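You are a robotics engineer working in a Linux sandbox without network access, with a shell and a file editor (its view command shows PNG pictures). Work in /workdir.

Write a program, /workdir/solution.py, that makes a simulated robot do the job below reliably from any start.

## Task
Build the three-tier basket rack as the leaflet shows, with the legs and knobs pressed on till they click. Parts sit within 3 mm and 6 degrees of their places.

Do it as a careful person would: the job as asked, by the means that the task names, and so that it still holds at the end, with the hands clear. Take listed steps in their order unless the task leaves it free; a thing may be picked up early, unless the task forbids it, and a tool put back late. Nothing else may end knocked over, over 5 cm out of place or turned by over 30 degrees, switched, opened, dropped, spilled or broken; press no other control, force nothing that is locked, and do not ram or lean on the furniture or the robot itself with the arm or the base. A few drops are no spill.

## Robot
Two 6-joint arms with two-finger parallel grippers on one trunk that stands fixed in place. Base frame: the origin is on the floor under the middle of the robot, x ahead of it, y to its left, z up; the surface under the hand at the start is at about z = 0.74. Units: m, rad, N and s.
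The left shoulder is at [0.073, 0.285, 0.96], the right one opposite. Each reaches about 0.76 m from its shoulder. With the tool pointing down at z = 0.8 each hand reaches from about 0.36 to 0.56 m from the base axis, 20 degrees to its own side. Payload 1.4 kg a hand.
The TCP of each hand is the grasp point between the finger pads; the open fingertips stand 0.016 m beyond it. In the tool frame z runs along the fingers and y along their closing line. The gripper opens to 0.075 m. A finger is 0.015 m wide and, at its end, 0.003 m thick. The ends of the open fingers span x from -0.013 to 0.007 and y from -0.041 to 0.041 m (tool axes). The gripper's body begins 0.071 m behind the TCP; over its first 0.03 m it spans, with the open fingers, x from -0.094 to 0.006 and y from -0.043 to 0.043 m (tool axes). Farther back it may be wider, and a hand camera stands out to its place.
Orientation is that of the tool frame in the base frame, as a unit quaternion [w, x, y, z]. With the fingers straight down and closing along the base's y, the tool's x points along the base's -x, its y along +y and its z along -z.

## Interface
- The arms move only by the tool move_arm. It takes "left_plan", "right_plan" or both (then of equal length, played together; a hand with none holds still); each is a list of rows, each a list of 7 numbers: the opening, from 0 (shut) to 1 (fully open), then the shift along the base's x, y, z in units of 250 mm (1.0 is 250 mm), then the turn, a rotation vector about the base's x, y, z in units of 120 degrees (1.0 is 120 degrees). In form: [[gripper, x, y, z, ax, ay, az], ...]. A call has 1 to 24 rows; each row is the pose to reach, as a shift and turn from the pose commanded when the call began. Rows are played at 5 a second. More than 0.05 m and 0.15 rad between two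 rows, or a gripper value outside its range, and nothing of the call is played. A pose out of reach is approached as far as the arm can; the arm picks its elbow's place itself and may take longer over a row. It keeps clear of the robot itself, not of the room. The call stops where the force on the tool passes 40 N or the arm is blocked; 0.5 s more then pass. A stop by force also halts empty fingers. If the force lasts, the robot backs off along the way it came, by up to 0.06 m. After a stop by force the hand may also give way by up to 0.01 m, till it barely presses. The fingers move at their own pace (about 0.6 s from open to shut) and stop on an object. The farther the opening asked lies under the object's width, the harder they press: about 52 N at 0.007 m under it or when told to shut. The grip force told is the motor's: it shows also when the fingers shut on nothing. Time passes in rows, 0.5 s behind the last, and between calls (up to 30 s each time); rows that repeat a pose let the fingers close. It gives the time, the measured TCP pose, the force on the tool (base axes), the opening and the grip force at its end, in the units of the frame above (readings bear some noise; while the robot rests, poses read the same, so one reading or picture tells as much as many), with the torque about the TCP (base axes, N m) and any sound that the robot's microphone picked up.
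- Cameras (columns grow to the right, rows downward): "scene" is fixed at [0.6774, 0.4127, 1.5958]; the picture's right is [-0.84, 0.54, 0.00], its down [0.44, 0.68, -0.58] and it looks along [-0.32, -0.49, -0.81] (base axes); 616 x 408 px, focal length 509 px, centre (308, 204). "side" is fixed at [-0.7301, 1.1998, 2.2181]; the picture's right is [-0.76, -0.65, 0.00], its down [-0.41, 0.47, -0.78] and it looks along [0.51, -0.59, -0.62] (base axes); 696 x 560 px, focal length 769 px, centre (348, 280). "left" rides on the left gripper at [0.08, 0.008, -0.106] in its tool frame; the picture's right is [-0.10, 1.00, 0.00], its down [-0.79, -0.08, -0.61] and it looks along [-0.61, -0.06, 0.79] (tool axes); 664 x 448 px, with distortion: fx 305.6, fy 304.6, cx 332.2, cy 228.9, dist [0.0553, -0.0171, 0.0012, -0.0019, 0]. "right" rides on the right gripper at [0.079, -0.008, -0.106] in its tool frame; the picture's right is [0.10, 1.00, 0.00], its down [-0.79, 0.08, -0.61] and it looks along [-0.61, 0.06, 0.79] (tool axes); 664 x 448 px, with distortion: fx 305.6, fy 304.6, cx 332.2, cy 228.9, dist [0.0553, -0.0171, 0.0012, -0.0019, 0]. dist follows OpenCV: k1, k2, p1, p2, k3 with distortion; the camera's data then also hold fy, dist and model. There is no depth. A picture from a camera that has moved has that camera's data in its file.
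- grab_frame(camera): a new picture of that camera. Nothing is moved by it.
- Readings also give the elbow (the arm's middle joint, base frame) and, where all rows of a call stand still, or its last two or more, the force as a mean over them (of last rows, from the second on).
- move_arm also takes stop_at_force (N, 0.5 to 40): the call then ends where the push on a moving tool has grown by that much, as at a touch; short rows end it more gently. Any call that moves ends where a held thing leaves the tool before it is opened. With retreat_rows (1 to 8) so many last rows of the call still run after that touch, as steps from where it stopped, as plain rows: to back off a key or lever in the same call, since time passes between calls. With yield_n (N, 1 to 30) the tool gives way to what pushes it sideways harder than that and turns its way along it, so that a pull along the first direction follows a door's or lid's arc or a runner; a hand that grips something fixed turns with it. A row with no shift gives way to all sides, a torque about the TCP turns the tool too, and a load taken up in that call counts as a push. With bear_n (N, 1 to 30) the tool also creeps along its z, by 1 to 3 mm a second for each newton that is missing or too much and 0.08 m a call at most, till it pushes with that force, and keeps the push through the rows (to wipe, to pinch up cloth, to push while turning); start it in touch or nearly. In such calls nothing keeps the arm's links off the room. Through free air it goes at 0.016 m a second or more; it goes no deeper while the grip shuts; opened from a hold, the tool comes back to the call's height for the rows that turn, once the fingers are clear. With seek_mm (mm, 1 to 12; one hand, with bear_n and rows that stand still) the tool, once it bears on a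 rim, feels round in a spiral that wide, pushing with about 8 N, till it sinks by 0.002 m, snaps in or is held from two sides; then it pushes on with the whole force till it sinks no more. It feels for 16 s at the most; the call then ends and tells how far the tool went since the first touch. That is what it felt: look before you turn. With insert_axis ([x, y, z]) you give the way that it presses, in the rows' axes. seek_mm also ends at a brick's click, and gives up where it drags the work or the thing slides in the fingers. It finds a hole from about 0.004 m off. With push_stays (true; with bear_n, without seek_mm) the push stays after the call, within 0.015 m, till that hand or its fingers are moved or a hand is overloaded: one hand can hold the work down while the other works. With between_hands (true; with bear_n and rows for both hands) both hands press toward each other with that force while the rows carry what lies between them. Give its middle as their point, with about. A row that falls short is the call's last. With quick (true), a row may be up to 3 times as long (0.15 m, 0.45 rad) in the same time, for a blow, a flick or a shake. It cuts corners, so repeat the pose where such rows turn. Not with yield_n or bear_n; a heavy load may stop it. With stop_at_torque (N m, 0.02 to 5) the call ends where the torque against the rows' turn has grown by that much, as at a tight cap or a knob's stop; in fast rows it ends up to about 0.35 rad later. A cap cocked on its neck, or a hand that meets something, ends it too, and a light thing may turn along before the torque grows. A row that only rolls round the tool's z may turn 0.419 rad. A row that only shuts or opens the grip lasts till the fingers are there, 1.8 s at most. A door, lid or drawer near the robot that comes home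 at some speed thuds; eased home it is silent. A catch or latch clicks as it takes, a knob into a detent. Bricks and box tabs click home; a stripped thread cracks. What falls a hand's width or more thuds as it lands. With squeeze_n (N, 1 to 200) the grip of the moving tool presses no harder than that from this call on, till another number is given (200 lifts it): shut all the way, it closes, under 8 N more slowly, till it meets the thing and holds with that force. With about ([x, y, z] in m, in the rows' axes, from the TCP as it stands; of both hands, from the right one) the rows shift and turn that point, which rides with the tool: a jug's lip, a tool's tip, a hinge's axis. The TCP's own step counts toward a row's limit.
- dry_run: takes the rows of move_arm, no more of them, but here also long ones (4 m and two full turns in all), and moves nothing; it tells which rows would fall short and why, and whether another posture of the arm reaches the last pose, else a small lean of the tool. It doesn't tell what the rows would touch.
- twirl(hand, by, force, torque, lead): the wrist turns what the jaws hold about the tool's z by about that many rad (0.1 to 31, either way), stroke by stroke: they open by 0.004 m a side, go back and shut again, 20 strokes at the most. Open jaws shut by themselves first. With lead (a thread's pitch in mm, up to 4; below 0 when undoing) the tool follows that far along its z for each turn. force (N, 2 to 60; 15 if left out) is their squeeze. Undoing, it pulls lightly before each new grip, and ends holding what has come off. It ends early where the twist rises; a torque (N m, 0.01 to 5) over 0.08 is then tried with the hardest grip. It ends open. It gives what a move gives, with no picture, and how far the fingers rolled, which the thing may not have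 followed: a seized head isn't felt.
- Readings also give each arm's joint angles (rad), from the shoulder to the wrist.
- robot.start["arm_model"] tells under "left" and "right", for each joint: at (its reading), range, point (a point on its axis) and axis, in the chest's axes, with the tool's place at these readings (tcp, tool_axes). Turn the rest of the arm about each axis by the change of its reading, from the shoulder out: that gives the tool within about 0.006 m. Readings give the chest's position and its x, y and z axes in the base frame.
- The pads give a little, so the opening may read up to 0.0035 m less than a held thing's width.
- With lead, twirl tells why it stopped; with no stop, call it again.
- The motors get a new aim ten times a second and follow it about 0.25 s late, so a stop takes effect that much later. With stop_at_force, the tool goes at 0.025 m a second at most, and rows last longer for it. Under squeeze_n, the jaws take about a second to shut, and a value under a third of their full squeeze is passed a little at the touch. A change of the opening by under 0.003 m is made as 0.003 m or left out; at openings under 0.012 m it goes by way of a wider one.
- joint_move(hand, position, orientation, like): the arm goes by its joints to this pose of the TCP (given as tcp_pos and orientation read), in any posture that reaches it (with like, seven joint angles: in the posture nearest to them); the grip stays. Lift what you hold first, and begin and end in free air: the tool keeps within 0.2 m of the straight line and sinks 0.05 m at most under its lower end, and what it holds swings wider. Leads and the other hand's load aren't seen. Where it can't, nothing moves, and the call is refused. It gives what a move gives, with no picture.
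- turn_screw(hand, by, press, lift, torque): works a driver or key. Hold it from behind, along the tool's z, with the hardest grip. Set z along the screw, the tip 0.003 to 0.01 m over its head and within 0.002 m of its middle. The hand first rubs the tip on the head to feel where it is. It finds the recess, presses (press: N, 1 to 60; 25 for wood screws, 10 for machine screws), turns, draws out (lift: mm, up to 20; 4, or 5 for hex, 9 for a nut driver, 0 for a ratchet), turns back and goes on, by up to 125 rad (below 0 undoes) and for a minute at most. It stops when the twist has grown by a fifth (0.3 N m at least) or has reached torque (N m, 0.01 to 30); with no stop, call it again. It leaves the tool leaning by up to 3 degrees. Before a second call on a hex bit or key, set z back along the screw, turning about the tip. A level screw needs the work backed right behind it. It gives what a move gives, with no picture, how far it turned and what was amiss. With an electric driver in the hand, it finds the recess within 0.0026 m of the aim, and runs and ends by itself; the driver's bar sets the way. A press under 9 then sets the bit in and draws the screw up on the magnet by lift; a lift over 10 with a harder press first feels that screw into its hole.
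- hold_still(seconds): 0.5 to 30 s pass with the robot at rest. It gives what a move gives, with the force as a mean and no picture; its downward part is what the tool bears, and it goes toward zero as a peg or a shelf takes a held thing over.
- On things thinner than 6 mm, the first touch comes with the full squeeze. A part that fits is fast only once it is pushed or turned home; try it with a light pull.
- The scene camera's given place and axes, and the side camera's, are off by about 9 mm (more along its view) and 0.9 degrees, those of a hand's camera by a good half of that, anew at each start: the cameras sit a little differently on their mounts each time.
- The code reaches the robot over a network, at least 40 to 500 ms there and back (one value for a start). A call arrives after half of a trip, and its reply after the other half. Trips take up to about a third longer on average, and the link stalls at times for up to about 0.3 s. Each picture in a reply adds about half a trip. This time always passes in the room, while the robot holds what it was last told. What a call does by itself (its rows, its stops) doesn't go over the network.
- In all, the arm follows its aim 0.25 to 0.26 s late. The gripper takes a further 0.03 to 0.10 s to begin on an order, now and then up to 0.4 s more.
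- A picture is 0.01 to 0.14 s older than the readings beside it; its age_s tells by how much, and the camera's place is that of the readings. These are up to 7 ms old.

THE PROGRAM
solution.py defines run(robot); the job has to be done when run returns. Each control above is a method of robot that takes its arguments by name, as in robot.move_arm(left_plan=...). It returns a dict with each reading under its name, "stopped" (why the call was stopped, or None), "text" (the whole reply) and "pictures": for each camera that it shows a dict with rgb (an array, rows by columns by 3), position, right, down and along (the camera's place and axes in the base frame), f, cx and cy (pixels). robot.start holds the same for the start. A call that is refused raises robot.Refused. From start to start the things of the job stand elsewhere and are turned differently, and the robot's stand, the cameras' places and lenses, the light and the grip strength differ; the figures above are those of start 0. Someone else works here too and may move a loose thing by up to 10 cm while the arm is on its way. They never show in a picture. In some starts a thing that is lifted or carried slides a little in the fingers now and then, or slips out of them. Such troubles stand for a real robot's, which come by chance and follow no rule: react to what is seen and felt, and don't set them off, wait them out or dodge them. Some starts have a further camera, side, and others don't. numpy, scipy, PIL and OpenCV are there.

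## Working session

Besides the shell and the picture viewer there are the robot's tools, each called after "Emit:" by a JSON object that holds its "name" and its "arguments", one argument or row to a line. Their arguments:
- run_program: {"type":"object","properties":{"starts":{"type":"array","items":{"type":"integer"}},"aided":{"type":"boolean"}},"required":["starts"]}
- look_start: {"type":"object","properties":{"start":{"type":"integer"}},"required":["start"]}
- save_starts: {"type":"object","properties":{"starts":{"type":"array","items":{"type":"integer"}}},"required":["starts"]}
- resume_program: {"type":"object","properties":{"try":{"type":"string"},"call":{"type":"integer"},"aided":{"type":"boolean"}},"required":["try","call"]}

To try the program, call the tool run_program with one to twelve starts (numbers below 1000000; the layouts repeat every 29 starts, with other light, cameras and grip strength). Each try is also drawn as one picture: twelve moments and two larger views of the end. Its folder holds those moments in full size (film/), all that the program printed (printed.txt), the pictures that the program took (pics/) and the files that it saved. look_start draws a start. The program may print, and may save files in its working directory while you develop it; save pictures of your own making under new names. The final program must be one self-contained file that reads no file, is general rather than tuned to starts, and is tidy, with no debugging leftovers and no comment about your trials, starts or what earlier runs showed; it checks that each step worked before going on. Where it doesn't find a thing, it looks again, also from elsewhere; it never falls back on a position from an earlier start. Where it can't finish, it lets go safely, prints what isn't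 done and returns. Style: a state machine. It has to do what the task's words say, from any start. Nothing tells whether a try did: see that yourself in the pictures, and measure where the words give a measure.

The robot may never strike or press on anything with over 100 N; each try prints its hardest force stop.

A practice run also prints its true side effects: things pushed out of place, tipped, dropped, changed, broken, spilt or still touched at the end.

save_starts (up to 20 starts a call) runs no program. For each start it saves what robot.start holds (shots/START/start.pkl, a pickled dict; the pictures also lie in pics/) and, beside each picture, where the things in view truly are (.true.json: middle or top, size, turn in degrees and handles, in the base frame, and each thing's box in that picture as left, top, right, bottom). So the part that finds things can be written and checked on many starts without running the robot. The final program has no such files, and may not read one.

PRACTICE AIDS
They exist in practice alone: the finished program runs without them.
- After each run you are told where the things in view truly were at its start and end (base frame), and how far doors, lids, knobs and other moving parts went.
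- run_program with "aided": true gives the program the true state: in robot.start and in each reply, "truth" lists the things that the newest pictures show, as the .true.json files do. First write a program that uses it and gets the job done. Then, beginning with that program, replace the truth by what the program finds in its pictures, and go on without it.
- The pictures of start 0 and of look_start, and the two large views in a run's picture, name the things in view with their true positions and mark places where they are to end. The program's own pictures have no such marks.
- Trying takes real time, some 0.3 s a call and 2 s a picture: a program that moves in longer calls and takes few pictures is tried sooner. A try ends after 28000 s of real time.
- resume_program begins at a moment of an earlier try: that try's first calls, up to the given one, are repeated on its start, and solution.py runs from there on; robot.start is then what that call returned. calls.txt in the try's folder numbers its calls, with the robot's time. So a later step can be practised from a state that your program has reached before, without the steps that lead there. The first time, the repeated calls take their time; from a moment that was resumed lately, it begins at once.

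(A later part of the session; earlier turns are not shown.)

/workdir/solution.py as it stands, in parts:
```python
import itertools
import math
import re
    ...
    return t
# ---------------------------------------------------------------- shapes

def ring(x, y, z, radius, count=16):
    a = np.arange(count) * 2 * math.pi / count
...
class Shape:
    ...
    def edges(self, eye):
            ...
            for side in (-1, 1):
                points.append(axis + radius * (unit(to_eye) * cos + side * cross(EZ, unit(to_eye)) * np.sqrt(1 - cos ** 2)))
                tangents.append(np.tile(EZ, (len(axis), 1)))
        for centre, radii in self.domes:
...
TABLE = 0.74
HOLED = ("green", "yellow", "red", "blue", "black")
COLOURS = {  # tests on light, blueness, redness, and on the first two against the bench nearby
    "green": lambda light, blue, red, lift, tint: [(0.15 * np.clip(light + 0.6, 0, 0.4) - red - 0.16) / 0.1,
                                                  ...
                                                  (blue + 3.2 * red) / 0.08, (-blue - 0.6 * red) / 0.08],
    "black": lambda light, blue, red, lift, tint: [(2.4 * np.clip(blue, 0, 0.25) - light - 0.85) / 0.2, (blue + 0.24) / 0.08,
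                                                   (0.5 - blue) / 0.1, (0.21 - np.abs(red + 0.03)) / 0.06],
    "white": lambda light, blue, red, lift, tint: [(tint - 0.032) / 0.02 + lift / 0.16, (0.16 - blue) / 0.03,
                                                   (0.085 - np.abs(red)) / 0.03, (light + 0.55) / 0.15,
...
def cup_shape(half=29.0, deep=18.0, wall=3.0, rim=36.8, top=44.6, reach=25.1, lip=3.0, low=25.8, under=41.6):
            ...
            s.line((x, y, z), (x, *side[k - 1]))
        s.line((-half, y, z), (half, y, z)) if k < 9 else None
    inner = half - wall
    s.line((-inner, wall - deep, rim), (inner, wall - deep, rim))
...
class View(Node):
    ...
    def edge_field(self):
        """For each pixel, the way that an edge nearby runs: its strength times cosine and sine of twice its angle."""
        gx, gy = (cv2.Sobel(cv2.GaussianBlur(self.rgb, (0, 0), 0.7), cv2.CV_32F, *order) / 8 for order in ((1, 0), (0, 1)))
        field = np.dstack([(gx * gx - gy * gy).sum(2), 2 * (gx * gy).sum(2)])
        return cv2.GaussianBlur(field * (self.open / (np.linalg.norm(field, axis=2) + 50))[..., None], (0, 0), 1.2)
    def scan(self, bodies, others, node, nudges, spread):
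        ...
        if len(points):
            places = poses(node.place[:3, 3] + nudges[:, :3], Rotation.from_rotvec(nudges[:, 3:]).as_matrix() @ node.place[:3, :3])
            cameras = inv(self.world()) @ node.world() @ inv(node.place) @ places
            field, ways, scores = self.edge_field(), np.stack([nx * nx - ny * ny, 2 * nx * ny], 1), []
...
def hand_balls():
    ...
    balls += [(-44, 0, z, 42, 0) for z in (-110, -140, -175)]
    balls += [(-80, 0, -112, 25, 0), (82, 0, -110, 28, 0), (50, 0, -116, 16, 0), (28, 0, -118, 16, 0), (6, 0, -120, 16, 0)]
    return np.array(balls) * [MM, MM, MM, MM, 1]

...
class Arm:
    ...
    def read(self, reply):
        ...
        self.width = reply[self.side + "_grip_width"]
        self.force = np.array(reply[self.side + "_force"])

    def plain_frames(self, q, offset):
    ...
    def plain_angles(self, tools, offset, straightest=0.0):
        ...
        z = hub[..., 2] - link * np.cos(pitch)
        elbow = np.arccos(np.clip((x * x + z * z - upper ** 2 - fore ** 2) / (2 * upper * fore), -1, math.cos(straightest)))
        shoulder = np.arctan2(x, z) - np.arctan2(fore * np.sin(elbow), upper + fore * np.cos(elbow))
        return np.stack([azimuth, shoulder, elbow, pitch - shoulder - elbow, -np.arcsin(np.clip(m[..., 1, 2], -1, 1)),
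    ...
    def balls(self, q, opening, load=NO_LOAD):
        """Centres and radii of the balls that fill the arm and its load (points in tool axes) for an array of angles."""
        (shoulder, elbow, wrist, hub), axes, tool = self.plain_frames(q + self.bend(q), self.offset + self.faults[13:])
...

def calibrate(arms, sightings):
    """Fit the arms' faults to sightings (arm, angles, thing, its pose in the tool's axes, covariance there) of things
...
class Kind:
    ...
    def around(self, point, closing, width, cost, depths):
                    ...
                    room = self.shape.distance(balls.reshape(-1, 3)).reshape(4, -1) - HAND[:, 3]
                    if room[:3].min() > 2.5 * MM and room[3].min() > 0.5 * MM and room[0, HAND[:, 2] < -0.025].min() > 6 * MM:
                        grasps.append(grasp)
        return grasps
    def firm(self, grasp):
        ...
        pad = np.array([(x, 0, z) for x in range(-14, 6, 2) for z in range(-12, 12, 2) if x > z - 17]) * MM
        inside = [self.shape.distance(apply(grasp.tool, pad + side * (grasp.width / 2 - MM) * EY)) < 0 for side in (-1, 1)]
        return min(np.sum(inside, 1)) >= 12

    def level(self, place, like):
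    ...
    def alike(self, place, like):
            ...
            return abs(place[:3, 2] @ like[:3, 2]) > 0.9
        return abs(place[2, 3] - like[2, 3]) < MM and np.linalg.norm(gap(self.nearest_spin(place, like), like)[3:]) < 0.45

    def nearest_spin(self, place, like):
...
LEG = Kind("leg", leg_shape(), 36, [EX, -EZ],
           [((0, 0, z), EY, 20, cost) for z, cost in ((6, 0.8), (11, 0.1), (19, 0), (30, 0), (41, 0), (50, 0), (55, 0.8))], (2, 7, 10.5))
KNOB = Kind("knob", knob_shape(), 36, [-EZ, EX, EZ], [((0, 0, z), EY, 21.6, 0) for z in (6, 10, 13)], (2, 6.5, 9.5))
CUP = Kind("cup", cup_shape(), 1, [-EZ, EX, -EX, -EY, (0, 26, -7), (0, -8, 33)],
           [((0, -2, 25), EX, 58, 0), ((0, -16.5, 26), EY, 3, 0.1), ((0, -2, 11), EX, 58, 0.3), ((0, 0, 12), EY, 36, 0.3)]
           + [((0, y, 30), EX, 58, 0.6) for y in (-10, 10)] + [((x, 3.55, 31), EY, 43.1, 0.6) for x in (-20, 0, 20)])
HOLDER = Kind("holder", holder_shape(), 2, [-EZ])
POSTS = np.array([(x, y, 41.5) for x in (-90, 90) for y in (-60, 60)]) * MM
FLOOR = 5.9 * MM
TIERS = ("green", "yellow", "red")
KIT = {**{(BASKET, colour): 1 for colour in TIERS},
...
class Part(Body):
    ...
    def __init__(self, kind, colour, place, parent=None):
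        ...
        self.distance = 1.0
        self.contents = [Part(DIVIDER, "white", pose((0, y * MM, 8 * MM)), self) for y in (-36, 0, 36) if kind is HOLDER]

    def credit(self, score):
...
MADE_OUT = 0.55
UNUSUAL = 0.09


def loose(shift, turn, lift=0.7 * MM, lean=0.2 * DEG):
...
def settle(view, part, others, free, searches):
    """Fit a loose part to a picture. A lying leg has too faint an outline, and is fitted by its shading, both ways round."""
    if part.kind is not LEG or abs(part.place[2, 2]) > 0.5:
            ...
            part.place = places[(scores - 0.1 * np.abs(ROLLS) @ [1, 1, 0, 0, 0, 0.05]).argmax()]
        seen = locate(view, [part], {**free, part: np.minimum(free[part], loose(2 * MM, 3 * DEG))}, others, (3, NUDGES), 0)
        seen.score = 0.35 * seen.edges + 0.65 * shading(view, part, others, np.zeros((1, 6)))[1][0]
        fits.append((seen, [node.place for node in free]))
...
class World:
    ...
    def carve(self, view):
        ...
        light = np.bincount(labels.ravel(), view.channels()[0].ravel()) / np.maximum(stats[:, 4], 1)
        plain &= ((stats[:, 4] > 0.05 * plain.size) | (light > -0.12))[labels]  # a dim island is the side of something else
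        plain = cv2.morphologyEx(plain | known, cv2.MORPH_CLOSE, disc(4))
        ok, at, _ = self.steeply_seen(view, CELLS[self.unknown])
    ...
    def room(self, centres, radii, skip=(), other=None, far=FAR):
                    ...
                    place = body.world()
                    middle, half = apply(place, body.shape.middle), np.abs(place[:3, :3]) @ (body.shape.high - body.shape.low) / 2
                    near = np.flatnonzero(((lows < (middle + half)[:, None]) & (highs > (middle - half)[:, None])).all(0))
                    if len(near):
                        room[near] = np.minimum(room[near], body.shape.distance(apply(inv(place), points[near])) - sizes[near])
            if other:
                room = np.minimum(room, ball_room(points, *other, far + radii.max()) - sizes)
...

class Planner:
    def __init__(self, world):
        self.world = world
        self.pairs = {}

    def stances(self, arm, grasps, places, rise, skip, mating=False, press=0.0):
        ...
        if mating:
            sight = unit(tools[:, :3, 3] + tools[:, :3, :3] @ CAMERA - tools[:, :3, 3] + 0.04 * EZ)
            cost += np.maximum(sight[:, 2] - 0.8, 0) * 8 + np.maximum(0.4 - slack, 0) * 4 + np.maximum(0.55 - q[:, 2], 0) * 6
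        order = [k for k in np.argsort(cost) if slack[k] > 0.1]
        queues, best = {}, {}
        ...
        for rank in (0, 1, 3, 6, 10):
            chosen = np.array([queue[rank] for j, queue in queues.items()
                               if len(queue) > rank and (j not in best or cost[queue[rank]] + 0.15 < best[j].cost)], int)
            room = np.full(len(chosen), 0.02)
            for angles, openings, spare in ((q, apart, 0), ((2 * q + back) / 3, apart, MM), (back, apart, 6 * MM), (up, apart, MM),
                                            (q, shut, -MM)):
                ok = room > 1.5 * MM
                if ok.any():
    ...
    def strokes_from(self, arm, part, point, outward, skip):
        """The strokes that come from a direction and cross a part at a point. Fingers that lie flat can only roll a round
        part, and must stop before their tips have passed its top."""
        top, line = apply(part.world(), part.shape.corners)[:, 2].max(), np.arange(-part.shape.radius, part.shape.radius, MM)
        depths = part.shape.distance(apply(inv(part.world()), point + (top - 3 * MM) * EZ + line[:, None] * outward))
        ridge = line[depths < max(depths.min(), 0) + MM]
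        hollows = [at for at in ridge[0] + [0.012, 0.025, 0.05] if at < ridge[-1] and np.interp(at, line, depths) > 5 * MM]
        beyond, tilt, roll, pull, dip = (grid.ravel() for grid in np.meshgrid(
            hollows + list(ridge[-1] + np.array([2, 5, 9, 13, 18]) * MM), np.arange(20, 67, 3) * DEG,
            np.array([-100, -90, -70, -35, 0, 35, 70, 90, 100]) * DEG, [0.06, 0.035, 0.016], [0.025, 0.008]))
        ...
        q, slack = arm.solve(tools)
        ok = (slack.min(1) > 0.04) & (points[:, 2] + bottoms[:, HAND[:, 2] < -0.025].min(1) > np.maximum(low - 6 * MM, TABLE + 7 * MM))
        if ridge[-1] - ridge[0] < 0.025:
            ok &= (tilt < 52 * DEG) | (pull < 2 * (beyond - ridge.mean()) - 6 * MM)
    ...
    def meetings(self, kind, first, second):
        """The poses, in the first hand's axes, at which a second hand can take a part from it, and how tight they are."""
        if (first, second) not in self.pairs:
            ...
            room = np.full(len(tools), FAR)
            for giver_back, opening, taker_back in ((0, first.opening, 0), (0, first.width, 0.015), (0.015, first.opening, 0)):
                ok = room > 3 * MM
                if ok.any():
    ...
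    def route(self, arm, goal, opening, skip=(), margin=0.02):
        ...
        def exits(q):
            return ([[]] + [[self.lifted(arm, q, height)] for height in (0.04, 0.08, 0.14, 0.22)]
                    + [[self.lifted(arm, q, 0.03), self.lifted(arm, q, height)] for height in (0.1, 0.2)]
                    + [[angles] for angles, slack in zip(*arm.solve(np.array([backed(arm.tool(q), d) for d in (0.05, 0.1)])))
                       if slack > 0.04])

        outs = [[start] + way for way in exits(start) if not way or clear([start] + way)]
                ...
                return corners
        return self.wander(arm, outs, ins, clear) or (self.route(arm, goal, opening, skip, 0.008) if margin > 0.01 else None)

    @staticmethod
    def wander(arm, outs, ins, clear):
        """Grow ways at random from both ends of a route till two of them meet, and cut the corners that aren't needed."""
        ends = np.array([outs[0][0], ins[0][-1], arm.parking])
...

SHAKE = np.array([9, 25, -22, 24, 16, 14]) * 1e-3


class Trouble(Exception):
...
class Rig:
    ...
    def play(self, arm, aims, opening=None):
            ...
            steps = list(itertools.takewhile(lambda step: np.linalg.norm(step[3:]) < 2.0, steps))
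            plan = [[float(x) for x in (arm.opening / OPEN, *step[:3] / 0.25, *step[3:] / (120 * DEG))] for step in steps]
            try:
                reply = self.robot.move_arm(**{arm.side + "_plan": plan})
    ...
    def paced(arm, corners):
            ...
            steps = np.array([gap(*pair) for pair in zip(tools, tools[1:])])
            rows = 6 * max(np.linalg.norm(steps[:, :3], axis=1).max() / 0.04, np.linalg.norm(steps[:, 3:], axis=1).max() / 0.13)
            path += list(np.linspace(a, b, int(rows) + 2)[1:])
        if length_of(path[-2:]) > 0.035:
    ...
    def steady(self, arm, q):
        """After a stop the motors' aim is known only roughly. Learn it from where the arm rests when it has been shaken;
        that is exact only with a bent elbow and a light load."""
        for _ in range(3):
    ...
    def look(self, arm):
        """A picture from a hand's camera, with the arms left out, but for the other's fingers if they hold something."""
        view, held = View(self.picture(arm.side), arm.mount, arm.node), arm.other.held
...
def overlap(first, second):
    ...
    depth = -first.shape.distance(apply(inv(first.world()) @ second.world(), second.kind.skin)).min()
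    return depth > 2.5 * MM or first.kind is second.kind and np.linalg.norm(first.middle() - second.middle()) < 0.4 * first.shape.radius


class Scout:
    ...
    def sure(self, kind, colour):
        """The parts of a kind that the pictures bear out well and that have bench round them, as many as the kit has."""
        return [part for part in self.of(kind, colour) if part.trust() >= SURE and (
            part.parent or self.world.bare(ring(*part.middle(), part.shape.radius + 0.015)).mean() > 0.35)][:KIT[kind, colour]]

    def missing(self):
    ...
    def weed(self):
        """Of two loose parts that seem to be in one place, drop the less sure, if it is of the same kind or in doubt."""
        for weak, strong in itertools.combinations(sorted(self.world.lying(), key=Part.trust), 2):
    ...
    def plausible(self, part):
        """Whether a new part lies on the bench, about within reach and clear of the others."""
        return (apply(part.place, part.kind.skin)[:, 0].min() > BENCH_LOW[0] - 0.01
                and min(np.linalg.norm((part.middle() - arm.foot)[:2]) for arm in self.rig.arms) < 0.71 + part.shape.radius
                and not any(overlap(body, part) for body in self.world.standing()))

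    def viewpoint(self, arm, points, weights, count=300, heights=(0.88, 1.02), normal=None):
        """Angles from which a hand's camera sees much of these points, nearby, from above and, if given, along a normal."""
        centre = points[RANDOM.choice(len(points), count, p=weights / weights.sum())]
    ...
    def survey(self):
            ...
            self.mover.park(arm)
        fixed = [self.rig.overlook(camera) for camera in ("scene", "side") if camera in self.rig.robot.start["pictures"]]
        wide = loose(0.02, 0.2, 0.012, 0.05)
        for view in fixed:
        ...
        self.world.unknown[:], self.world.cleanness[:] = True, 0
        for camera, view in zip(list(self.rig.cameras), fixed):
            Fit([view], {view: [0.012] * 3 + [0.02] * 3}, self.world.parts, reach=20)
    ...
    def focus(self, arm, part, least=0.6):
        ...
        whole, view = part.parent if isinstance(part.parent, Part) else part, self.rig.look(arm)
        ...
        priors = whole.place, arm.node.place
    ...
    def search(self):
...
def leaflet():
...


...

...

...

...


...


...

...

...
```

```bash
cd /workdir && ./snap.sh before_tidy && cat > tmp/e.py <<'EOF'
from ed import *
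# ---- a
sub('a_','import itertools\n','''"""Builds the three-tier basket rack with two soft arms.

The parts are found by fitting their shapes to pictures, most of them from the hands' cameras. The Foreman chooses the
next move in the leaflet's order, the Planner finds grasps and free ways for it, and the Hands carry it out, looking
again before each grip and each mating. Job, at the end of the file, is the state machine:

    survey -> decide -> take -> (hand_over) -> put -> check -> decide ... -> finish
              decide -> search, rake or drag -> decide
    a Trouble in any state -> recover -> decide; too many of them in one step -> give_up -> finish
"""

import itertools
''')
sub('b_','# ---------------------------------------------------------------- shapes','\n\n# ---------------------------------------------------------------- shapes')
sub('b_','''                points.append(axis + radius * (unit(to_eye) * cos + side * cross(EZ, unit(to_eye)) * np.sqrt(1 - cos ** 2)))
''','''                aside = side * cross(EZ, unit(to_eye))
                points.append(axis + radius * (unit(to_eye) * cos + aside * np.sqrt(1 - cos ** 2)))
''')
# ---- c
sub('c_','''[(2.4 * np.clip(blue, 0, 0.25) - light - 0.85) / 0.2, (blue + 0.24) / 0.08,
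                                                   (0.5 - blue) / 0.1, (0.21 - np.abs(red + 0.03)) / 0.06],''',
'''[(2.4 * np.clip(blue, 0, 0.25) - light - 0.85) / 0.2,
                                                   (blue + 0.24) / 0.08, (0.5 - blue) / 0.1,
                                                   (0.21 - np.abs(red + 0.03)) / 0.06],''')
sub('c_','''        s.line((-half, y, z), (half, y, z)) if k < 9 else None
''','''    for y, z in side[:-1]:
        s.line((-half, y, z), (half, y, z))
''')
sub('c_','HOLED = ("green", "yellow", "red", "blue", "black")\n','HOLED = ("green", "yellow", "red", "blue", "black")  # colours in whose patches small holes are filled\n')
# ---- d
sub('d_','''        gx, gy = (cv2.Sobel(cv2.GaussianBlur(self.rgb, (0, 0), 0.7), cv2.CV_32F, *order) / 8 for order in ((1, 0), (0, 1)))
''','''        smooth = cv2.GaussianBlur(self.rgb, (0, 0), 0.7)
        gx, gy = (cv2.Sobel(smooth, cv2.CV_32F, *order) / 8 for order in ((1, 0), (0, 1)))
''')
sub('d_','''            places = poses(node.place[:3, 3] + nudges[:, :3], Rotation.from_rotvec(nudges[:, 3:]).as_matrix() @ node.place[:3, :3])
''','''            axes = Rotation.from_rotvec(nudges[:, 3:]).as_matrix() @ node.place[:3, :3]
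            places = poses(node.place[:3, 3] + nudges[:, :3], axes)
''')
# ---- e
sub('e_','''    balls += [(-80, 0, -112, 25, 0), (82, 0, -110, 28, 0), (50, 0, -116, 16, 0), (28, 0, -118, 16, 0), (6, 0, -120, 16, 0)]
''','''    balls += [(-80, 0, -112, 25, 0), (82, 0, -110, 28, 0)]
    balls += [(50, 0, -116, 16, 0), (28, 0, -118, 16, 0), (6, 0, -120, 16, 0)]
''')
sub('e_','''        elbow = np.arccos(np.clip((x * x + z * z - upper ** 2 - fore ** 2) / (2 * upper * fore), -1, math.cos(straightest)))
''','''        cos = (x * x + z * z - upper ** 2 - fore ** 2) / (2 * upper * fore)
        elbow = np.arccos(np.clip(cos, -1, math.cos(straightest)))
''')
sub('e_','"""Centres and radii of the balls that fill the arm and its load (points in tool axes) for an array of angles."""','"""Centres and radii of the balls that fill the arm and its load (in tool axes) for an array of angles."""')
sub('e_','''        self.force = np.array(reply[self.side + "_force"])
''','''        self.force = np.array(reply[self.side + "_force"])  # DEV
''')
# ---- f
sub('f_','''                    if room[:3].min() > 2.5 * MM and room[3].min() > 0.5 * MM and room[0, HAND[:, 2] < -0.025].min() > 6 * MM:
''','''                    if (room[:3].min() > 2.5 * MM and room[3].min() > 0.5 * MM
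                            and room[0, HAND[:, 2] < -0.025].min() > 6 * MM):
''')
sub('f_','''        inside = [self.shape.distance(apply(grasp.tool, pad + side * (grasp.width / 2 - MM) * EY)) < 0 for side in (-1, 1)]
        return min(np.sum(inside, 1)) >= 12
''','''        pads = [apply(grasp.tool, pad + side * (grasp.width / 2 - MM) * EY) for side in (-1, 1)]
        return all((self.shape.distance(points) < 0).sum() >= 12 for points in pads)
''')
sub('f_','''        return abs(place[2, 3] - like[2, 3]) < MM and np.linalg.norm(gap(self.nearest_spin(place, like), like)[3:]) < 0.45
''','''        way = gap(self.nearest_spin(place, like), like)
        return abs(way[2]) < MM and np.linalg.norm(way[3:]) < 0.45
''')
sub('f_','''           [((0, 0, z), EY, 20, cost) for z, cost in ((6, 0.8), (11, 0.1), (19, 0), (30, 0), (41, 0), (50, 0), (55, 0.8))], (2, 7, 10.5))
''','''           [((0, 0, z), EY, 20, cost)
            for z, cost in ((6, 0.8), (11, 0.1), (19, 0), (30, 0), (41, 0), (50, 0), (55, 0.8))], (2, 7, 10.5))
''')
sub('f_','''           [((0, -2, 25), EX, 58, 0), ((0, -16.5, 26), EY, 3, 0.1), ((0, -2, 11), EX, 58, 0.3), ((0, 0, 12), EY, 36, 0.3)]
           + [((0, y, 30), EX, 58, 0.6) for y in (-10, 10)] + [((x, 3.55, 31), EY, 43.1, 0.6) for x in (-20, 0, 20)])
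''','''           [((0, -2, 25), EX, 58, 0), ((0, -16.5, 26), EY, 3, 0.1), ((0, -2, 11), EX, 58, 0.3),
            ((0, 0, 12), EY, 36, 0.3)]
           + [((0, y, 30), EX, 58, 0.6) for y in (-10, 10)] + [((x, 3.55, 31), EY, 43.1, 0.6) for x in (-20, 0, 20)])
''')
sub('f_','''        self.contents = [Part(DIVIDER, "white", pose((0, y * MM, 8 * MM)), self) for y in (-36, 0, 36) if kind is HOLDER]
''','''        self.contents = [Part(DIVIDER, "white", pose(pocket), self) for pocket in POCKETS if kind is HOLDER]
''')
sub('f_','FLOOR = 5.9 * MM\n','POCKETS = np.array([(0, y, 8) for y in (-36, 0, 36)]) * MM\nFLOOR = 5.9 * MM\n')
# ---- g
sub('g_','"""Fit a loose part to a picture. A lying leg has too faint an outline, and is fitted by its shading, both ways round."""','"""Fit a loose part to a picture. A lying leg has a faint outline, and is fitted by its shading, both ways round."""')
sub('g_','''        seen = locate(view, [part], {**free, part: np.minimum(free[part], loose(2 * MM, 3 * DEG))}, others, (3, NUDGES), 0)
''','''        tight = {**free, part: np.minimum(free[part], loose(2 * MM, 3 * DEG))}
        seen = locate(view, [part], tight, others, (3, NUDGES), 0)
''')
# ---- h
sub('h_','''        plain &= ((stats[:, 4] > 0.05 * plain.size) | (light > -0.12))[labels]  # a dim island is the side of something else
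''','''        plain &= ((stats[:, 4] > 0.05 * plain.size) | (light > -0.12))[labels]  # a dim island is some other thing
''')
sub('h_','''                    middle, half = apply(place, body.shape.middle), np.abs(place[:3, :3]) @ (body.shape.high - body.shape.low) / 2
                    near = np.flatnonzero(((lows < (middle + half)[:, None]) & (highs > (middle - half)[:, None])).all(0))
                    if len(near):
                        room[near] = np.minimum(room[near], body.shape.distance(apply(inv(place), points[near])) - sizes[near])
''','''                    middle = apply(place, body.shape.middle)[:, None]
                    half = np.abs(place[:3, :3]) @ (body.shape.high - body.shape.low)[:, None] / 2
                    near = np.flatnonzero(((lows < middle + half) & (highs > middle - half)).all(0))
                    if len(near):
                        distances = body.shape.distance(apply(inv(place), points[near]))
                        room[near] = np.minimum(room[near], distances - sizes[near])
''')
# ---- i
sub('i_','class Planner:\n','class Planner:\n    """Finds stances, hand-overs and routes at which the arms are clear of the world and of each other."""\n\n')
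sub('i_','''            sight = unit(tools[:, :3, 3] + tools[:, :3, :3] @ CAMERA - tools[:, :3, 3] + 0.04 * EZ)
            cost += np.maximum(sight[:, 2] - 0.8, 0) * 8 + np.maximum(0.4 - slack, 0) * 4 + np.maximum(0.55 - q[:, 2], 0) * 6
''','''            sight = unit(tools[:, :3, :3] @ CAMERA + 0.04 * EZ)
            cost += [8, 4, 6] @ np.maximum([sight[:, 2] - 0.8, 0.4 - slack, 0.55 - q[:, 2]], 0)
''')
sub('i_','''            chosen = np.array([queue[rank] for j, queue in queues.items()
                               if len(queue) > rank and (j not in best or cost[queue[rank]] + 0.15 < best[j].cost)], int)
            room = np.full(len(chosen), 0.02)
            for angles, openings, spare in ((q, apart, 0), ((2 * q + back) / 3, apart, MM), (back, apart, 6 * MM), (up, apart, MM),
                                            (q, shut, -MM)):
''','''            chosen = np.array([queue[rank] for j, queue in queues.items() if len(queue) > rank
                               and (j not in best or cost[queue[rank]] + 0.15 < best[j].cost)], int)
            room = np.full(len(chosen), 0.02)
            for angles, openings, spare in ((q, apart, 0), ((2 * q + back) / 3, apart, MM), (back, apart, 6 * MM),
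                                            (up, apart, MM), (q, shut, -MM)):
''')
sub('i_','''        """The strokes that come from a direction and cross a part at a point. Fingers that lie flat can only roll a round
        part, and must stop before their tips have passed its top."""
        top, line = apply(part.world(), part.shape.corners)[:, 2].max(), np.arange(-part.shape.radius, part.shape.radius, MM)
''','''        """The strokes that come from a direction and cross a part at a point. Fingers that lie flat can only roll a
        round part, and must stop before their tips have passed its top."""
        top = apply(part.world(), part.shape.corners)[:, 2].max()
        line = np.arange(-part.shape.radius, part.shape.radius, MM)
''')
sub('i_','''        hollows = [at for at in ridge[0] + [0.012, 0.025, 0.05] if at < ridge[-1] and np.interp(at, line, depths) > 5 * MM]
''','''        hollows = [at for at in ridge[0] + [0.012, 0.025, 0.05]
                   if at < ridge[-1] and np.interp(at, line, depths) > 5 * MM]
''')
sub('i_','''        ok = (slack.min(1) > 0.04) & (points[:, 2] + bottoms[:, HAND[:, 2] < -0.025].min(1) > np.maximum(low - 6 * MM, TABLE + 7 * MM))
''','''        knuckles = points[:, 2] + bottoms[:, HAND[:, 2] < -0.025].min(1)
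        ok = (slack.min(1) > 0.04) & (knuckles > np.maximum(low - 6 * MM, TABLE + 7 * MM))
''')
sub('i_','''"""The poses, in the first hand's axes, at which a second hand can take a part from it, and how tight they are."""''','''"""The poses, in the first hand's axes, at which a second hand can take a part from it, and their tightness."""''')
sub('i_','''            for giver_back, opening, taker_back in ((0, first.opening, 0), (0, first.width, 0.015), (0.015, first.opening, 0)):
''','''            moments = (0, first.opening, 0), (0, first.width, 0.015), (0.015, first.opening, 0)
            for giver_back, opening, taker_back in moments:
''')
sub('i_','''            return ([[]] + [[self.lifted''','''            backs = arm.solve(np.array([backed(arm.tool(q), distance) for distance in (0.05, 0.1)]))
            return ([[]] + [[self.lifted''')
sub('i_','''                    + [[angles] for angles, slack in zip(*arm.solve(np.array([backed(arm.tool(q), d) for d in (0.05, 0.1)])))
                       if slack > 0.04])
''','''                    + [[angles] for angles, slack in zip(*backs) if slack > 0.04])
''')
sub('i_','''        return self.wander(arm, outs, ins, clear) or (self.route(arm, goal, opening, skip, 0.008) if margin > 0.01 else None)
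''','''        corners = self.wander(arm, outs, ins, clear)
        return corners if corners or margin < 0.01 else self.route(arm, goal, opening, skip, 0.008)
''')
sub('i_','''"""Grow ways at random from both ends of a route till two of them meet, and cut the corners that aren't needed."""''','''"""Grow ways at random from both ends of a route till two of them meet, and cut needless corners."""''')
# ---- j
sub('j_','''            plan = [[float(x) for x in (arm.opening / OPEN, *step[:3] / 0.25, *step[3:] / (120 * DEG))] for step in steps]
''','''            plan = [[float(arm.opening / OPEN)] + (step / ROW_UNITS).tolist() for step in steps]
''')
sub('j_','SHAKE = np.array([9, 25, -22, 24, 16, 14]) * 1e-3\n','SHAKE = np.array([9, 25, -22, 24, 16, 14]) * 1e-3\nROW_UNITS = np.array([0.25] * 3 + [120 * DEG] * 3)\n')
sub('j_','''            rows = 6 * max(np.linalg.norm(steps[:, :3], axis=1).max() / 0.04, np.linalg.norm(steps[:, 3:], axis=1).max() / 0.13)
''','''            rows = 6 * (np.linalg.norm(steps.reshape(-1, 2, 3), axis=2) / [0.04, 0.13]).max()
''')
sub('j_','''        """After a stop the motors' aim is known only roughly. Learn it from where the arm rests when it has been shaken;
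        that is exact only with a bent elbow and a light load."""''','''        """After a stop the motors' aim is known only roughly. Learn it from where the arm rests when it has been
        shaken; that is exact only with a bent elbow and a light load."""''')
sub('j_','''"""A picture from a hand's camera, with the arms left out, but for the other's fingers if they hold something."""''','''"""A picture from a hand's camera, with the arms left out, but for fingers that hold something out to it."""''')
# ---- k
sub('k_','''    return depth > 2.5 * MM or first.kind is second.kind and np.linalg.norm(first.middle() - second.middle()) < 0.4 * first.shape.radius
''','''    apart = np.linalg.norm(first.middle() - second.middle())
    return depth > 2.5 * MM or first.kind is second.kind and apart < 0.4 * first.shape.radius
''')
sub('k_','''        """The parts of a kind that the pictures bear out well and that have bench round them, as many as the kit has."""
        return [part for part in self.of(kind, colour) if part.trust() >= SURE and (
            part.parent or self.world.bare(ring(*part.middle(), part.shape.radius + 0.015)).mean() > 0.35)][:KIT[kind, colour]]
''','''        """The parts of a kind that the pictures bear out and that have bench round them, as many as the kit has."""
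        parts = [part for part in self.of(kind, colour) if part.trust() >= SURE and (
            part.parent or self.world.bare(ring(*part.middle(), part.shape.radius + 0.015)).mean() > 0.35)]
        return parts[:KIT[kind, colour]]
''')
sub('k_','"""Of two loose parts that seem to be in one place, drop the less sure, if it is of the same kind or in doubt."""','"""Of two loose parts that seem to be in one place, drop the less sure, if they are alike or it is in doubt."""')
sub('k_','''        return (apply(part.place, part.kind.skin)[:, 0].min() > BENCH_LOW[0] - 0.01
                and min(np.linalg.norm((part.middle() - arm.foot)[:2]) for arm in self.rig.arms) < 0.71 + part.shape.radius
''','''        return (apply(part.place, part.kind.skin)[:, 0].min() > BENCH_LOW[0] - 0.01
                and reach_to(part.middle(), self.rig.arms) < 0.71 + part.shape.radius
''')
sub('e_','def calibrate(arms, sightings):','''def reach_to(points, arms):
    """How far, seen from above, each point lies from the nearest of these arms' feet."""
    return np.min([np.linalg.norm(points[..., :2] - arm.foot[:2], axis=-1) for arm in arms], 0)


def calibrate(arms, sightings):''')
sub('k_','''"""Angles from which a hand's camera sees much of these points, nearby, from above and, if given, along a normal."""''','''"""Angles from which a hand's camera sees much of these points: nearby, from above and along any normal."""''')
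sub('k_','''        fixed = [self.rig.overlook(camera) for camera in ("scene", "side") if camera in self.rig.robot.start["pictures"]]
''','''        cameras = [camera for camera in ("scene", "side") if camera in self.rig.robot.start["pictures"]]
        fixed = [self.rig.overlook(camera) for camera in cameras]
''')
sub('k_','for camera, view in zip(list(self.rig.cameras), fixed):','for camera, view in zip(cameras, fixed):')
sub('k_','''        free = {whole: loose(4 * MM, 4 * DEG, 0.01 * MM, 0.01 * DEG), arm.node: loose(0.01 * MM, 0.01 * DEG, 3 * MM, 0.5 * DEG)}
''','''        free = {whole: loose(4 * MM, 4 * DEG, *RIGID), arm.node: loose(*RIGID, 3 * MM, 0.5 * DEG)}
''')
sub('l_','loose(3 * MM, 2 * DEG, 0.01 * MM, 0.01 * DEG)','loose(3 * MM, 2 * DEG, *RIGID)')
sub('g_','UNUSUAL = 0.09\n','UNUSUAL = 0.09\nRIGID = 0.01 * MM, 0.01 * DEG\n')
sub('k_','"""Take one more picture: of where the bench has been seen least, or every other time of a part that is in doubt."""','"""Take one more picture: of where the bench has been seen least, or every other time of a doubtful part."""')
# ---- l
sub('l_','''    return steps + [[Seat(CUP, "blue", flat_pose(end * 113 * MM, 0, 0, end * 90 * DEG), basket, 16 * MM) for end in (-1, 1)]]
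''','''    ends = [flat_pose(end * 113 * MM, 0, 0, end * 90 * DEG) for end in (-1, 1)]
    return steps + [[Seat(CUP, "blue", place, basket, 16 * MM) for place in ends]]
''')
sub('l_','class Hands:\n','class Hands:\n    """Carries out the moves of a plan, and raises Trouble where a picture or a reading belies one."""\n\n')
sub('l_','''        self.mover.travel(taker, taker.angles(backed(place @ receive.grasp.tool, STANDOFF)), receive.grasp.opening, shake=0.75)
''','''        q = taker.angles(backed(place @ receive.grasp.tool, STANDOFF))
        self.mover.travel(taker, q, receive.grasp.opening, shake=0.75)
''')
sub('l_','"""Have the other hand look at the face of a divider that is held over its seat, to find how it lies in the fingers."""','"""Have the other hand look at the face of a divider held over its seat, to find how it lies in the fingers."""')
sub('l_','''        part.place, part.parent = part.kind.level(part.world(), part.kind.nearest_spin(seat.world(), part.world())), None
''','''        resting = part.kind.nearest_spin(seat.world(), part.world())
        part.place, part.parent = part.kind.level(part.world(), resting), None
''')
sub('l_','''            if slack > 0.05 and self.world.room(*arm.balls(spaced([arm.q, q], 0.03), arm.width, arm.load()))[1:].min() > 6 * MM:
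''','''            passing = arm.balls(spaced([arm.q, q], 0.03)[1:], arm.width, arm.load())
            if slack > 0.05 and self.world.room(*passing).min() > 6 * MM:
''')
sub('l_','''            if self.align(arm, seat, dither) and self.enter(arm, seat, dither) or seat.clicks and self.rig.clicks > clicks:
''','''            entered = self.align(arm, seat, dither) and self.enter(arm, seat, dither)
            if entered or seat.clicks and self.rig.clicks > clicks:
''')
sub('l_','''            return bool(np.abs(miss[:3]).max() < 4 * MM and np.abs(miss[3:]).max() < (2 if seat.kind is BASKET else 5) * DEG)
''','''            return bool((np.abs(miss) < [4 * MM] * 3 + [(2 if seat.kind is BASKET else 5) * DEG] * 3).all())
''')
# ---- m
sub('m_','''    xs, ys = (np.linspace(low, high, int((high - low) / 0.02) + 2) for low, high in zip(kind.shape.low[:2], kind.shape.high[:2]))
''','''    spans = zip(kind.shape.low[:2], kind.shape.high[:2])
    xs, ys = (np.linspace(low, high, int((high - low) / 0.02) + 2) for low, high in spans)
''')
sub('m_','''    x, y = place[:2, 3]
    return ((x - 0.435) / 0.04) ** 4 + ((y + 0.02) / 0.07) ** 4 + (wrap(yaw_of(place) - 90 * DEG, math.pi) / (14 * DEG)) ** 2
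''','''    (x, y), skew = place[:2, 3], wrap(yaw_of(place) - 90 * DEG, math.pi)
    return ((x - 0.435) / 0.04) ** 4 + ((y + 0.02) / 0.07) ** 4 + (skew / (14 * DEG)) ** 2
''')
sub('m_','''        others = [(part, apply(part.world(), floor_points(part.kind))) for part in self.world.parts if part is not green]
''','''        others = [(part, footprint(part)) for part in self.world.parts if part is not green]
''')
sub('m_','footprint_gap(self.site.world(), apply(part.world(), floor_points(part.kind))) < 0.012','footprint_gap(self.site.world(), footprint(part)) < 0.012')
sub('m_','def site_cost(place):','''def footprint(part):
    return apply(part.world(), floor_points(part.kind))


def site_cost(place):''')
sub('m_','''                    total += (50 if part in self.stuck else 6 if part.kind is BASKET else 1) * (room < 0.015) + 0.4 * (room < 0.035)
''','''                    clearing = 50 if part in self.stuck else 6 if part.kind is BASKET else 1
                    total += clearing * (room < 0.015) + 0.4 * (room < 0.035)
''')
sub('m_','''            return total + 30 * (~self.world.bare(points)).mean() + 2000 * max(self.world.near + 0.018 - points[:, 0].min(), 0)
''','''            overhang = max(self.world.near + 0.018 - points[:, 0].min(), 0)
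            return total + 30 * (~self.world.bare(points)).mean() + 2000 * overhang
''')
sub('m_','''        options = [flat_pose(x, y, TABLE, yaw * DEG) for x in np.arange(0.39, 0.505, 0.01) for y in np.arange(-0.15, 0.11, 0.015)
                   for yaw in (80, 90, 100)]
''','''        options = [flat_pose(x, y, TABLE, yaw * DEG) for x in np.arange(0.39, 0.505, 0.01)
                   for y in np.arange(-0.15, 0.11, 0.015) for yaw in (80, 90, 100)]
''')
sub('m_','''            kit = np.vstack([points for _, points in others] + [apply(place, BASKET.skin) for place in (green.place, self.site.place)])
''','''            kit = np.vstack([footprint(part) for part in self.world.parts + [self.site.ghost]])
''')
sub('m_','''        return self.ranked([stroke for arm in self.world.arms for stroke in self.planner.strokes(arm, part, skip)], part)
''','''        strokes = [stroke for arm in self.world.arms for stroke in self.planner.strokes(arm, part, skip)]
        return self.ranked(strokes, part)
''')
sub('m_','''                stances += self.planner.stances(arm, grasps, seat.over(0) @ seat.kind.spins, seat.rise, skip, bool(seat.parent),
                                                PRESSES[1] * seat.clicks)
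''','''                stances += self.planner.stances(arm, grasps, seat.over(0) @ seat.kind.spins, seat.rise, skip,
                                                bool(seat.parent), PRESSES[1] * seat.clicks)
''')
sub('m_','''        key = part, (part.world() // 0.004).tobytes(), (self.site.place // 0.01).tobytes(), frozenset(self.open_seats()) - set(seats)
        if key not in self.costs:
            self.costs[key] = sorted(way.cost + 3 * isinstance(way, Stroke) for way in self.ways(part, seats)) + [99] * 4
''','''        key = (part, (part.world() // 0.004).tobytes(), (self.site.place // 0.01).tobytes(),
               frozenset(self.open_seats()) - set(seats))
        if key not in self.costs:
            costs = [way.cost + 3 * isinstance(way, Stroke) for way in self.ways(part, seats)]
            self.costs[key] = sorted(costs) + [99] * 4
''')
sub('m_','''        return np.array([self.effort(part, seats)] + [self.effort(part, seats, shift, 3) for shift in ring(0, 0, 0, 0.012, 4) if near])
''','''        unlucky = [self.effort(part, seats, shift, 3) for shift in ring(0, 0, 0, 0.012, 4) if near]
        return np.array([self.effort(part, seats)] + unlucky)
''')
sub('m_','''        return sorted(parts, key=lambda part: (part in self.supply(), not self.shut_off(part, self.step()), self.effort(part)))
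''','''        return sorted(parts, key=lambda part: (
            part in self.supply(), not self.shut_off(part, self.step()), self.effort(part)))
''')
sub('m_','''        return cheapest(self.planner.connect(seat.kind, takes, self.puts(seat, skip), skip) for seat in self.next_seats() if takes)
''','''        return cheapest(self.planner.connect(seat.kind, takes, self.puts(seat, skip), skip)
                        for seat in self.next_seats() if takes)
''')
sub('m_','''        if not part or part.kind is DIVIDER or not self.next_seats() or plan and (plan.cost < AWKWARD or part.moves > 2):
''','''        good = plan and (plan.cost < AWKWARD or part.moves > 2)
        if good or not part or part.kind is DIVIDER or not self.next_seats():
''')
sub('m_','''        """Free places for a part on the bench, among the kit and near an arm of each team, with their costs; the best first."""
        centres = np.vstack([RANDOM.uniform([0.26, -0.55], [0.62, 0.5], (1000, 2)), RANDOM.normal(part.middle()[:2], 0.08, (500, 2))])
''','''        """Free places for a part, among the kit and near an arm of each team, with their costs; the best first."""
        centres = np.vstack([RANDOM.uniform([0.26, -0.55], [0.62, 0.5], (1000, 2)),
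                             RANDOM.normal(part.middle()[:2], 0.08, (500, 2))])
''')
sub('m_','''        others = cKDTree(np.vstack([apply(other.world(), floor_points(other.kind))[:, :2]
                                    for other in self.world.standing() if other is not part]))
''','''        others = cKDTree(np.vstack([footprint(other)[:, :2] for other in self.world.standing() if other is not part]))
''')
sub('m_','''(cdist(centres, [arm.foot[:2] for arm in self.world.arms]).min(1) < 0.59)''','''(reach_to(centres, self.world.arms) < 0.59)''')
sub('m_','''            if room < 0.008 or off_site < 0.03 or any(np.linalg.norm(place[:3, 3] - at) < part.shape.radius for at in tried):
''','''            failed = any(np.linalg.norm(place[:3, 3] - at) < part.shape.radius for at in tried)
            if room < 0.008 or off_site < 0.03 or failed:
''')
sub('m_','''        tried, spots = [failed.place[:3, 3] for failed in self.failures if isinstance(failed.at, Seat)], []''','''        tried, spots = [stance.place[:3, 3] for stance in self.failures if isinstance(stance.at, Seat)], []''')
sub('m_','''                reach = max(min(np.linalg.norm((place[:3, 3] - arm.foot)[:2]) for arm in arms) for arms in teams if arms)
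                spots.append((0.02 / min(room, 0.04) + 0.05 / min(off_site, 0.1) + 2 * off_site + 25 * max(outside.max(), 0)
                              + ((reach - 0.36) / 0.2) ** 2 + 10 * dirty.mean() ** 0.5
                              + 0.03 * (part.kind.fold > 2) / (own[:, 0].min() - self.world.near), place))
''','''                reach = max(reach_to(place[:3, 3], arms) for arms in teams if arms)
                crowding = 0.02 / min(room, 0.04) + 0.05 / min(off_site, 0.1) + 10 * dirty.mean() ** 0.5
                straying = 2 * off_site + 25 * max(outside.max(), 0) + ((reach - 0.36) / 0.2) ** 2
                rolling_off = 0.03 * (part.kind.fold > 2) / (own[:, 0].min() - self.world.near)
                spots.append((crowding + straying + rolling_off, place))
''')
sub('m_','''        rest = min(kind.rests, key=lambda rest: all((rest @ kind.spins @ take.grasp.tool)[:, 2, 2].min() > -0.5 for take in takes))
''','''        rest = min(kind.rests, key=lambda rest: all(
            (rest @ kind.spins @ take.grasp.tool)[:, 2, 2].min() > -0.5 for take in takes))
''')
sub('m_','''                plan = self.planner.connect(kind, takes, self.puts(Seat(kind, part.colour, place), [part], takes), [part], False)
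''','''                puts = self.puts(Seat(kind, part.colour, place), [part], takes)
                plan = self.planner.connect(kind, takes, puts, [part], False)
''')
sub('m_','''                    then = self.planner.connect(kind, again, later, [part], False)
                    cost += plan.cost + (3 / len(again) + (then.cost if then else again[0].cost + fine) if again else np.inf)
''','''                    if not again:
                        continue
                    then = self.planner.connect(kind, again, later, [part], False)
                    cost += plan.cost + 3 / len(again) + (then.cost if then else again[0].cost + fine)
''')
sub('m_','"""A plan that leaves a held part on the bench anyhow; it falls the last bit if the fingers stand out under it."""','"""A plan that leaves a held part on the bench anyhow; it falls the last bit if the fingers reach under it."""')
sub('m_','''        return [part for part in self.loose_parts() if part is not way.at and way.clearance(part.shape, part.world()) < 4 * MM]
''','''        return [part for part in self.loose_parts()
                if part is not way.at and way.clearance(part.shape, part.world()) < 4 * MM]
''')
sub('m_','''        for x, y in itertools.product(np.linspace(max(self.world.near + 0.082, 0.39), 0.5, 3), np.linspace(-0.13, 0.11, 5)):
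''','''        nearest = max(self.world.near + 0.082, 0.39)
        for x, y in itertools.product(np.linspace(nearest, 0.5, 3), np.linspace(-0.13, 0.11, 5)):
''')
sub('m_','''            if footprint_gap(self.site.place, middle) > footprint_gap(here, middle) + 0.02 and self.effort(part) < needed:
''','''            gain = footprint_gap(self.site.place, middle) - footprint_gap(here, middle)
            if gain > 0.02 and self.effort(part) < needed:
''')
sub('m_','''            plan = first(self.shift(other, depth - 1) for other in key if all(other is not way.at for way in self.reserved))
''','''            plan = first(self.shift(other, depth - 1) for other in key
                         if all(other is not way.at for way in self.reserved))
''')
sub('m_','''        return (self.rescue() or self.clear_site()
                or self.deliver(sorted((take for part in supply for take in self.takes(part)), key=lambda take: take.cost))
                or first(self.shift(part) for part in supply))
''','''        takes = (take for part in supply for take in self.takes(part))
        return (self.rescue() or self.clear_site() or self.deliver(sorted(takes, key=lambda take: take.cost))
                or first(self.shift(part) for part in supply))
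''')
EOF
PYTHONPATH=. python3 tmp/e.py && python3 build.py final && python3 lint.py 120; grep -n -B3 -A3 '^$' solution.py | head -0; python3 - <<'EOF'
import re
s=open('/workdir/solution.py').read()
print(len(re.findall(r'\n\n\n\n',s)), [m.start() for m in re.finditer(r'[^\n]\n# -----',s)])
EOF
```

```text
lines 3216 long Counter()
unused run
undefined []
0 []
```

```bash
cd /workdir && python3 build.py && (CAP=250 timeout 560 python3 sim.py '[16,18]' 0 & CAP=250 timeout 560 python3 sim.py '[24,8]' 1; wait)
```

```text
None
24 1 site [ 0.46 -0.05] aside 6 rake 3 pass 4 maxput 3.8 cpu 55  ['there is no room to grip the cup that way']
16 0 site [ 0.46 -0.06] aside 5 rake 0 pass 3 maxput 1.2 cpu 65  ['there is no room to grip the basket that way']
18 0 site [ 0.46 -0.02] aside 7 rake 4 pass 3 maxput 1.3 cpu 99  []
8 1 site [ 0.45 -0.05] aside 9 rake 12 pass 2 maxput 1.8 cpu 115  ['there is no room to grip the cup that way']
```

```bash
cd /workdir && ./snap.sh before033 && df -h /workdir | tail -1 && du -sh runs
```

```text
/dev/vda        252G   22G   60G  27% /
20G	runs
```

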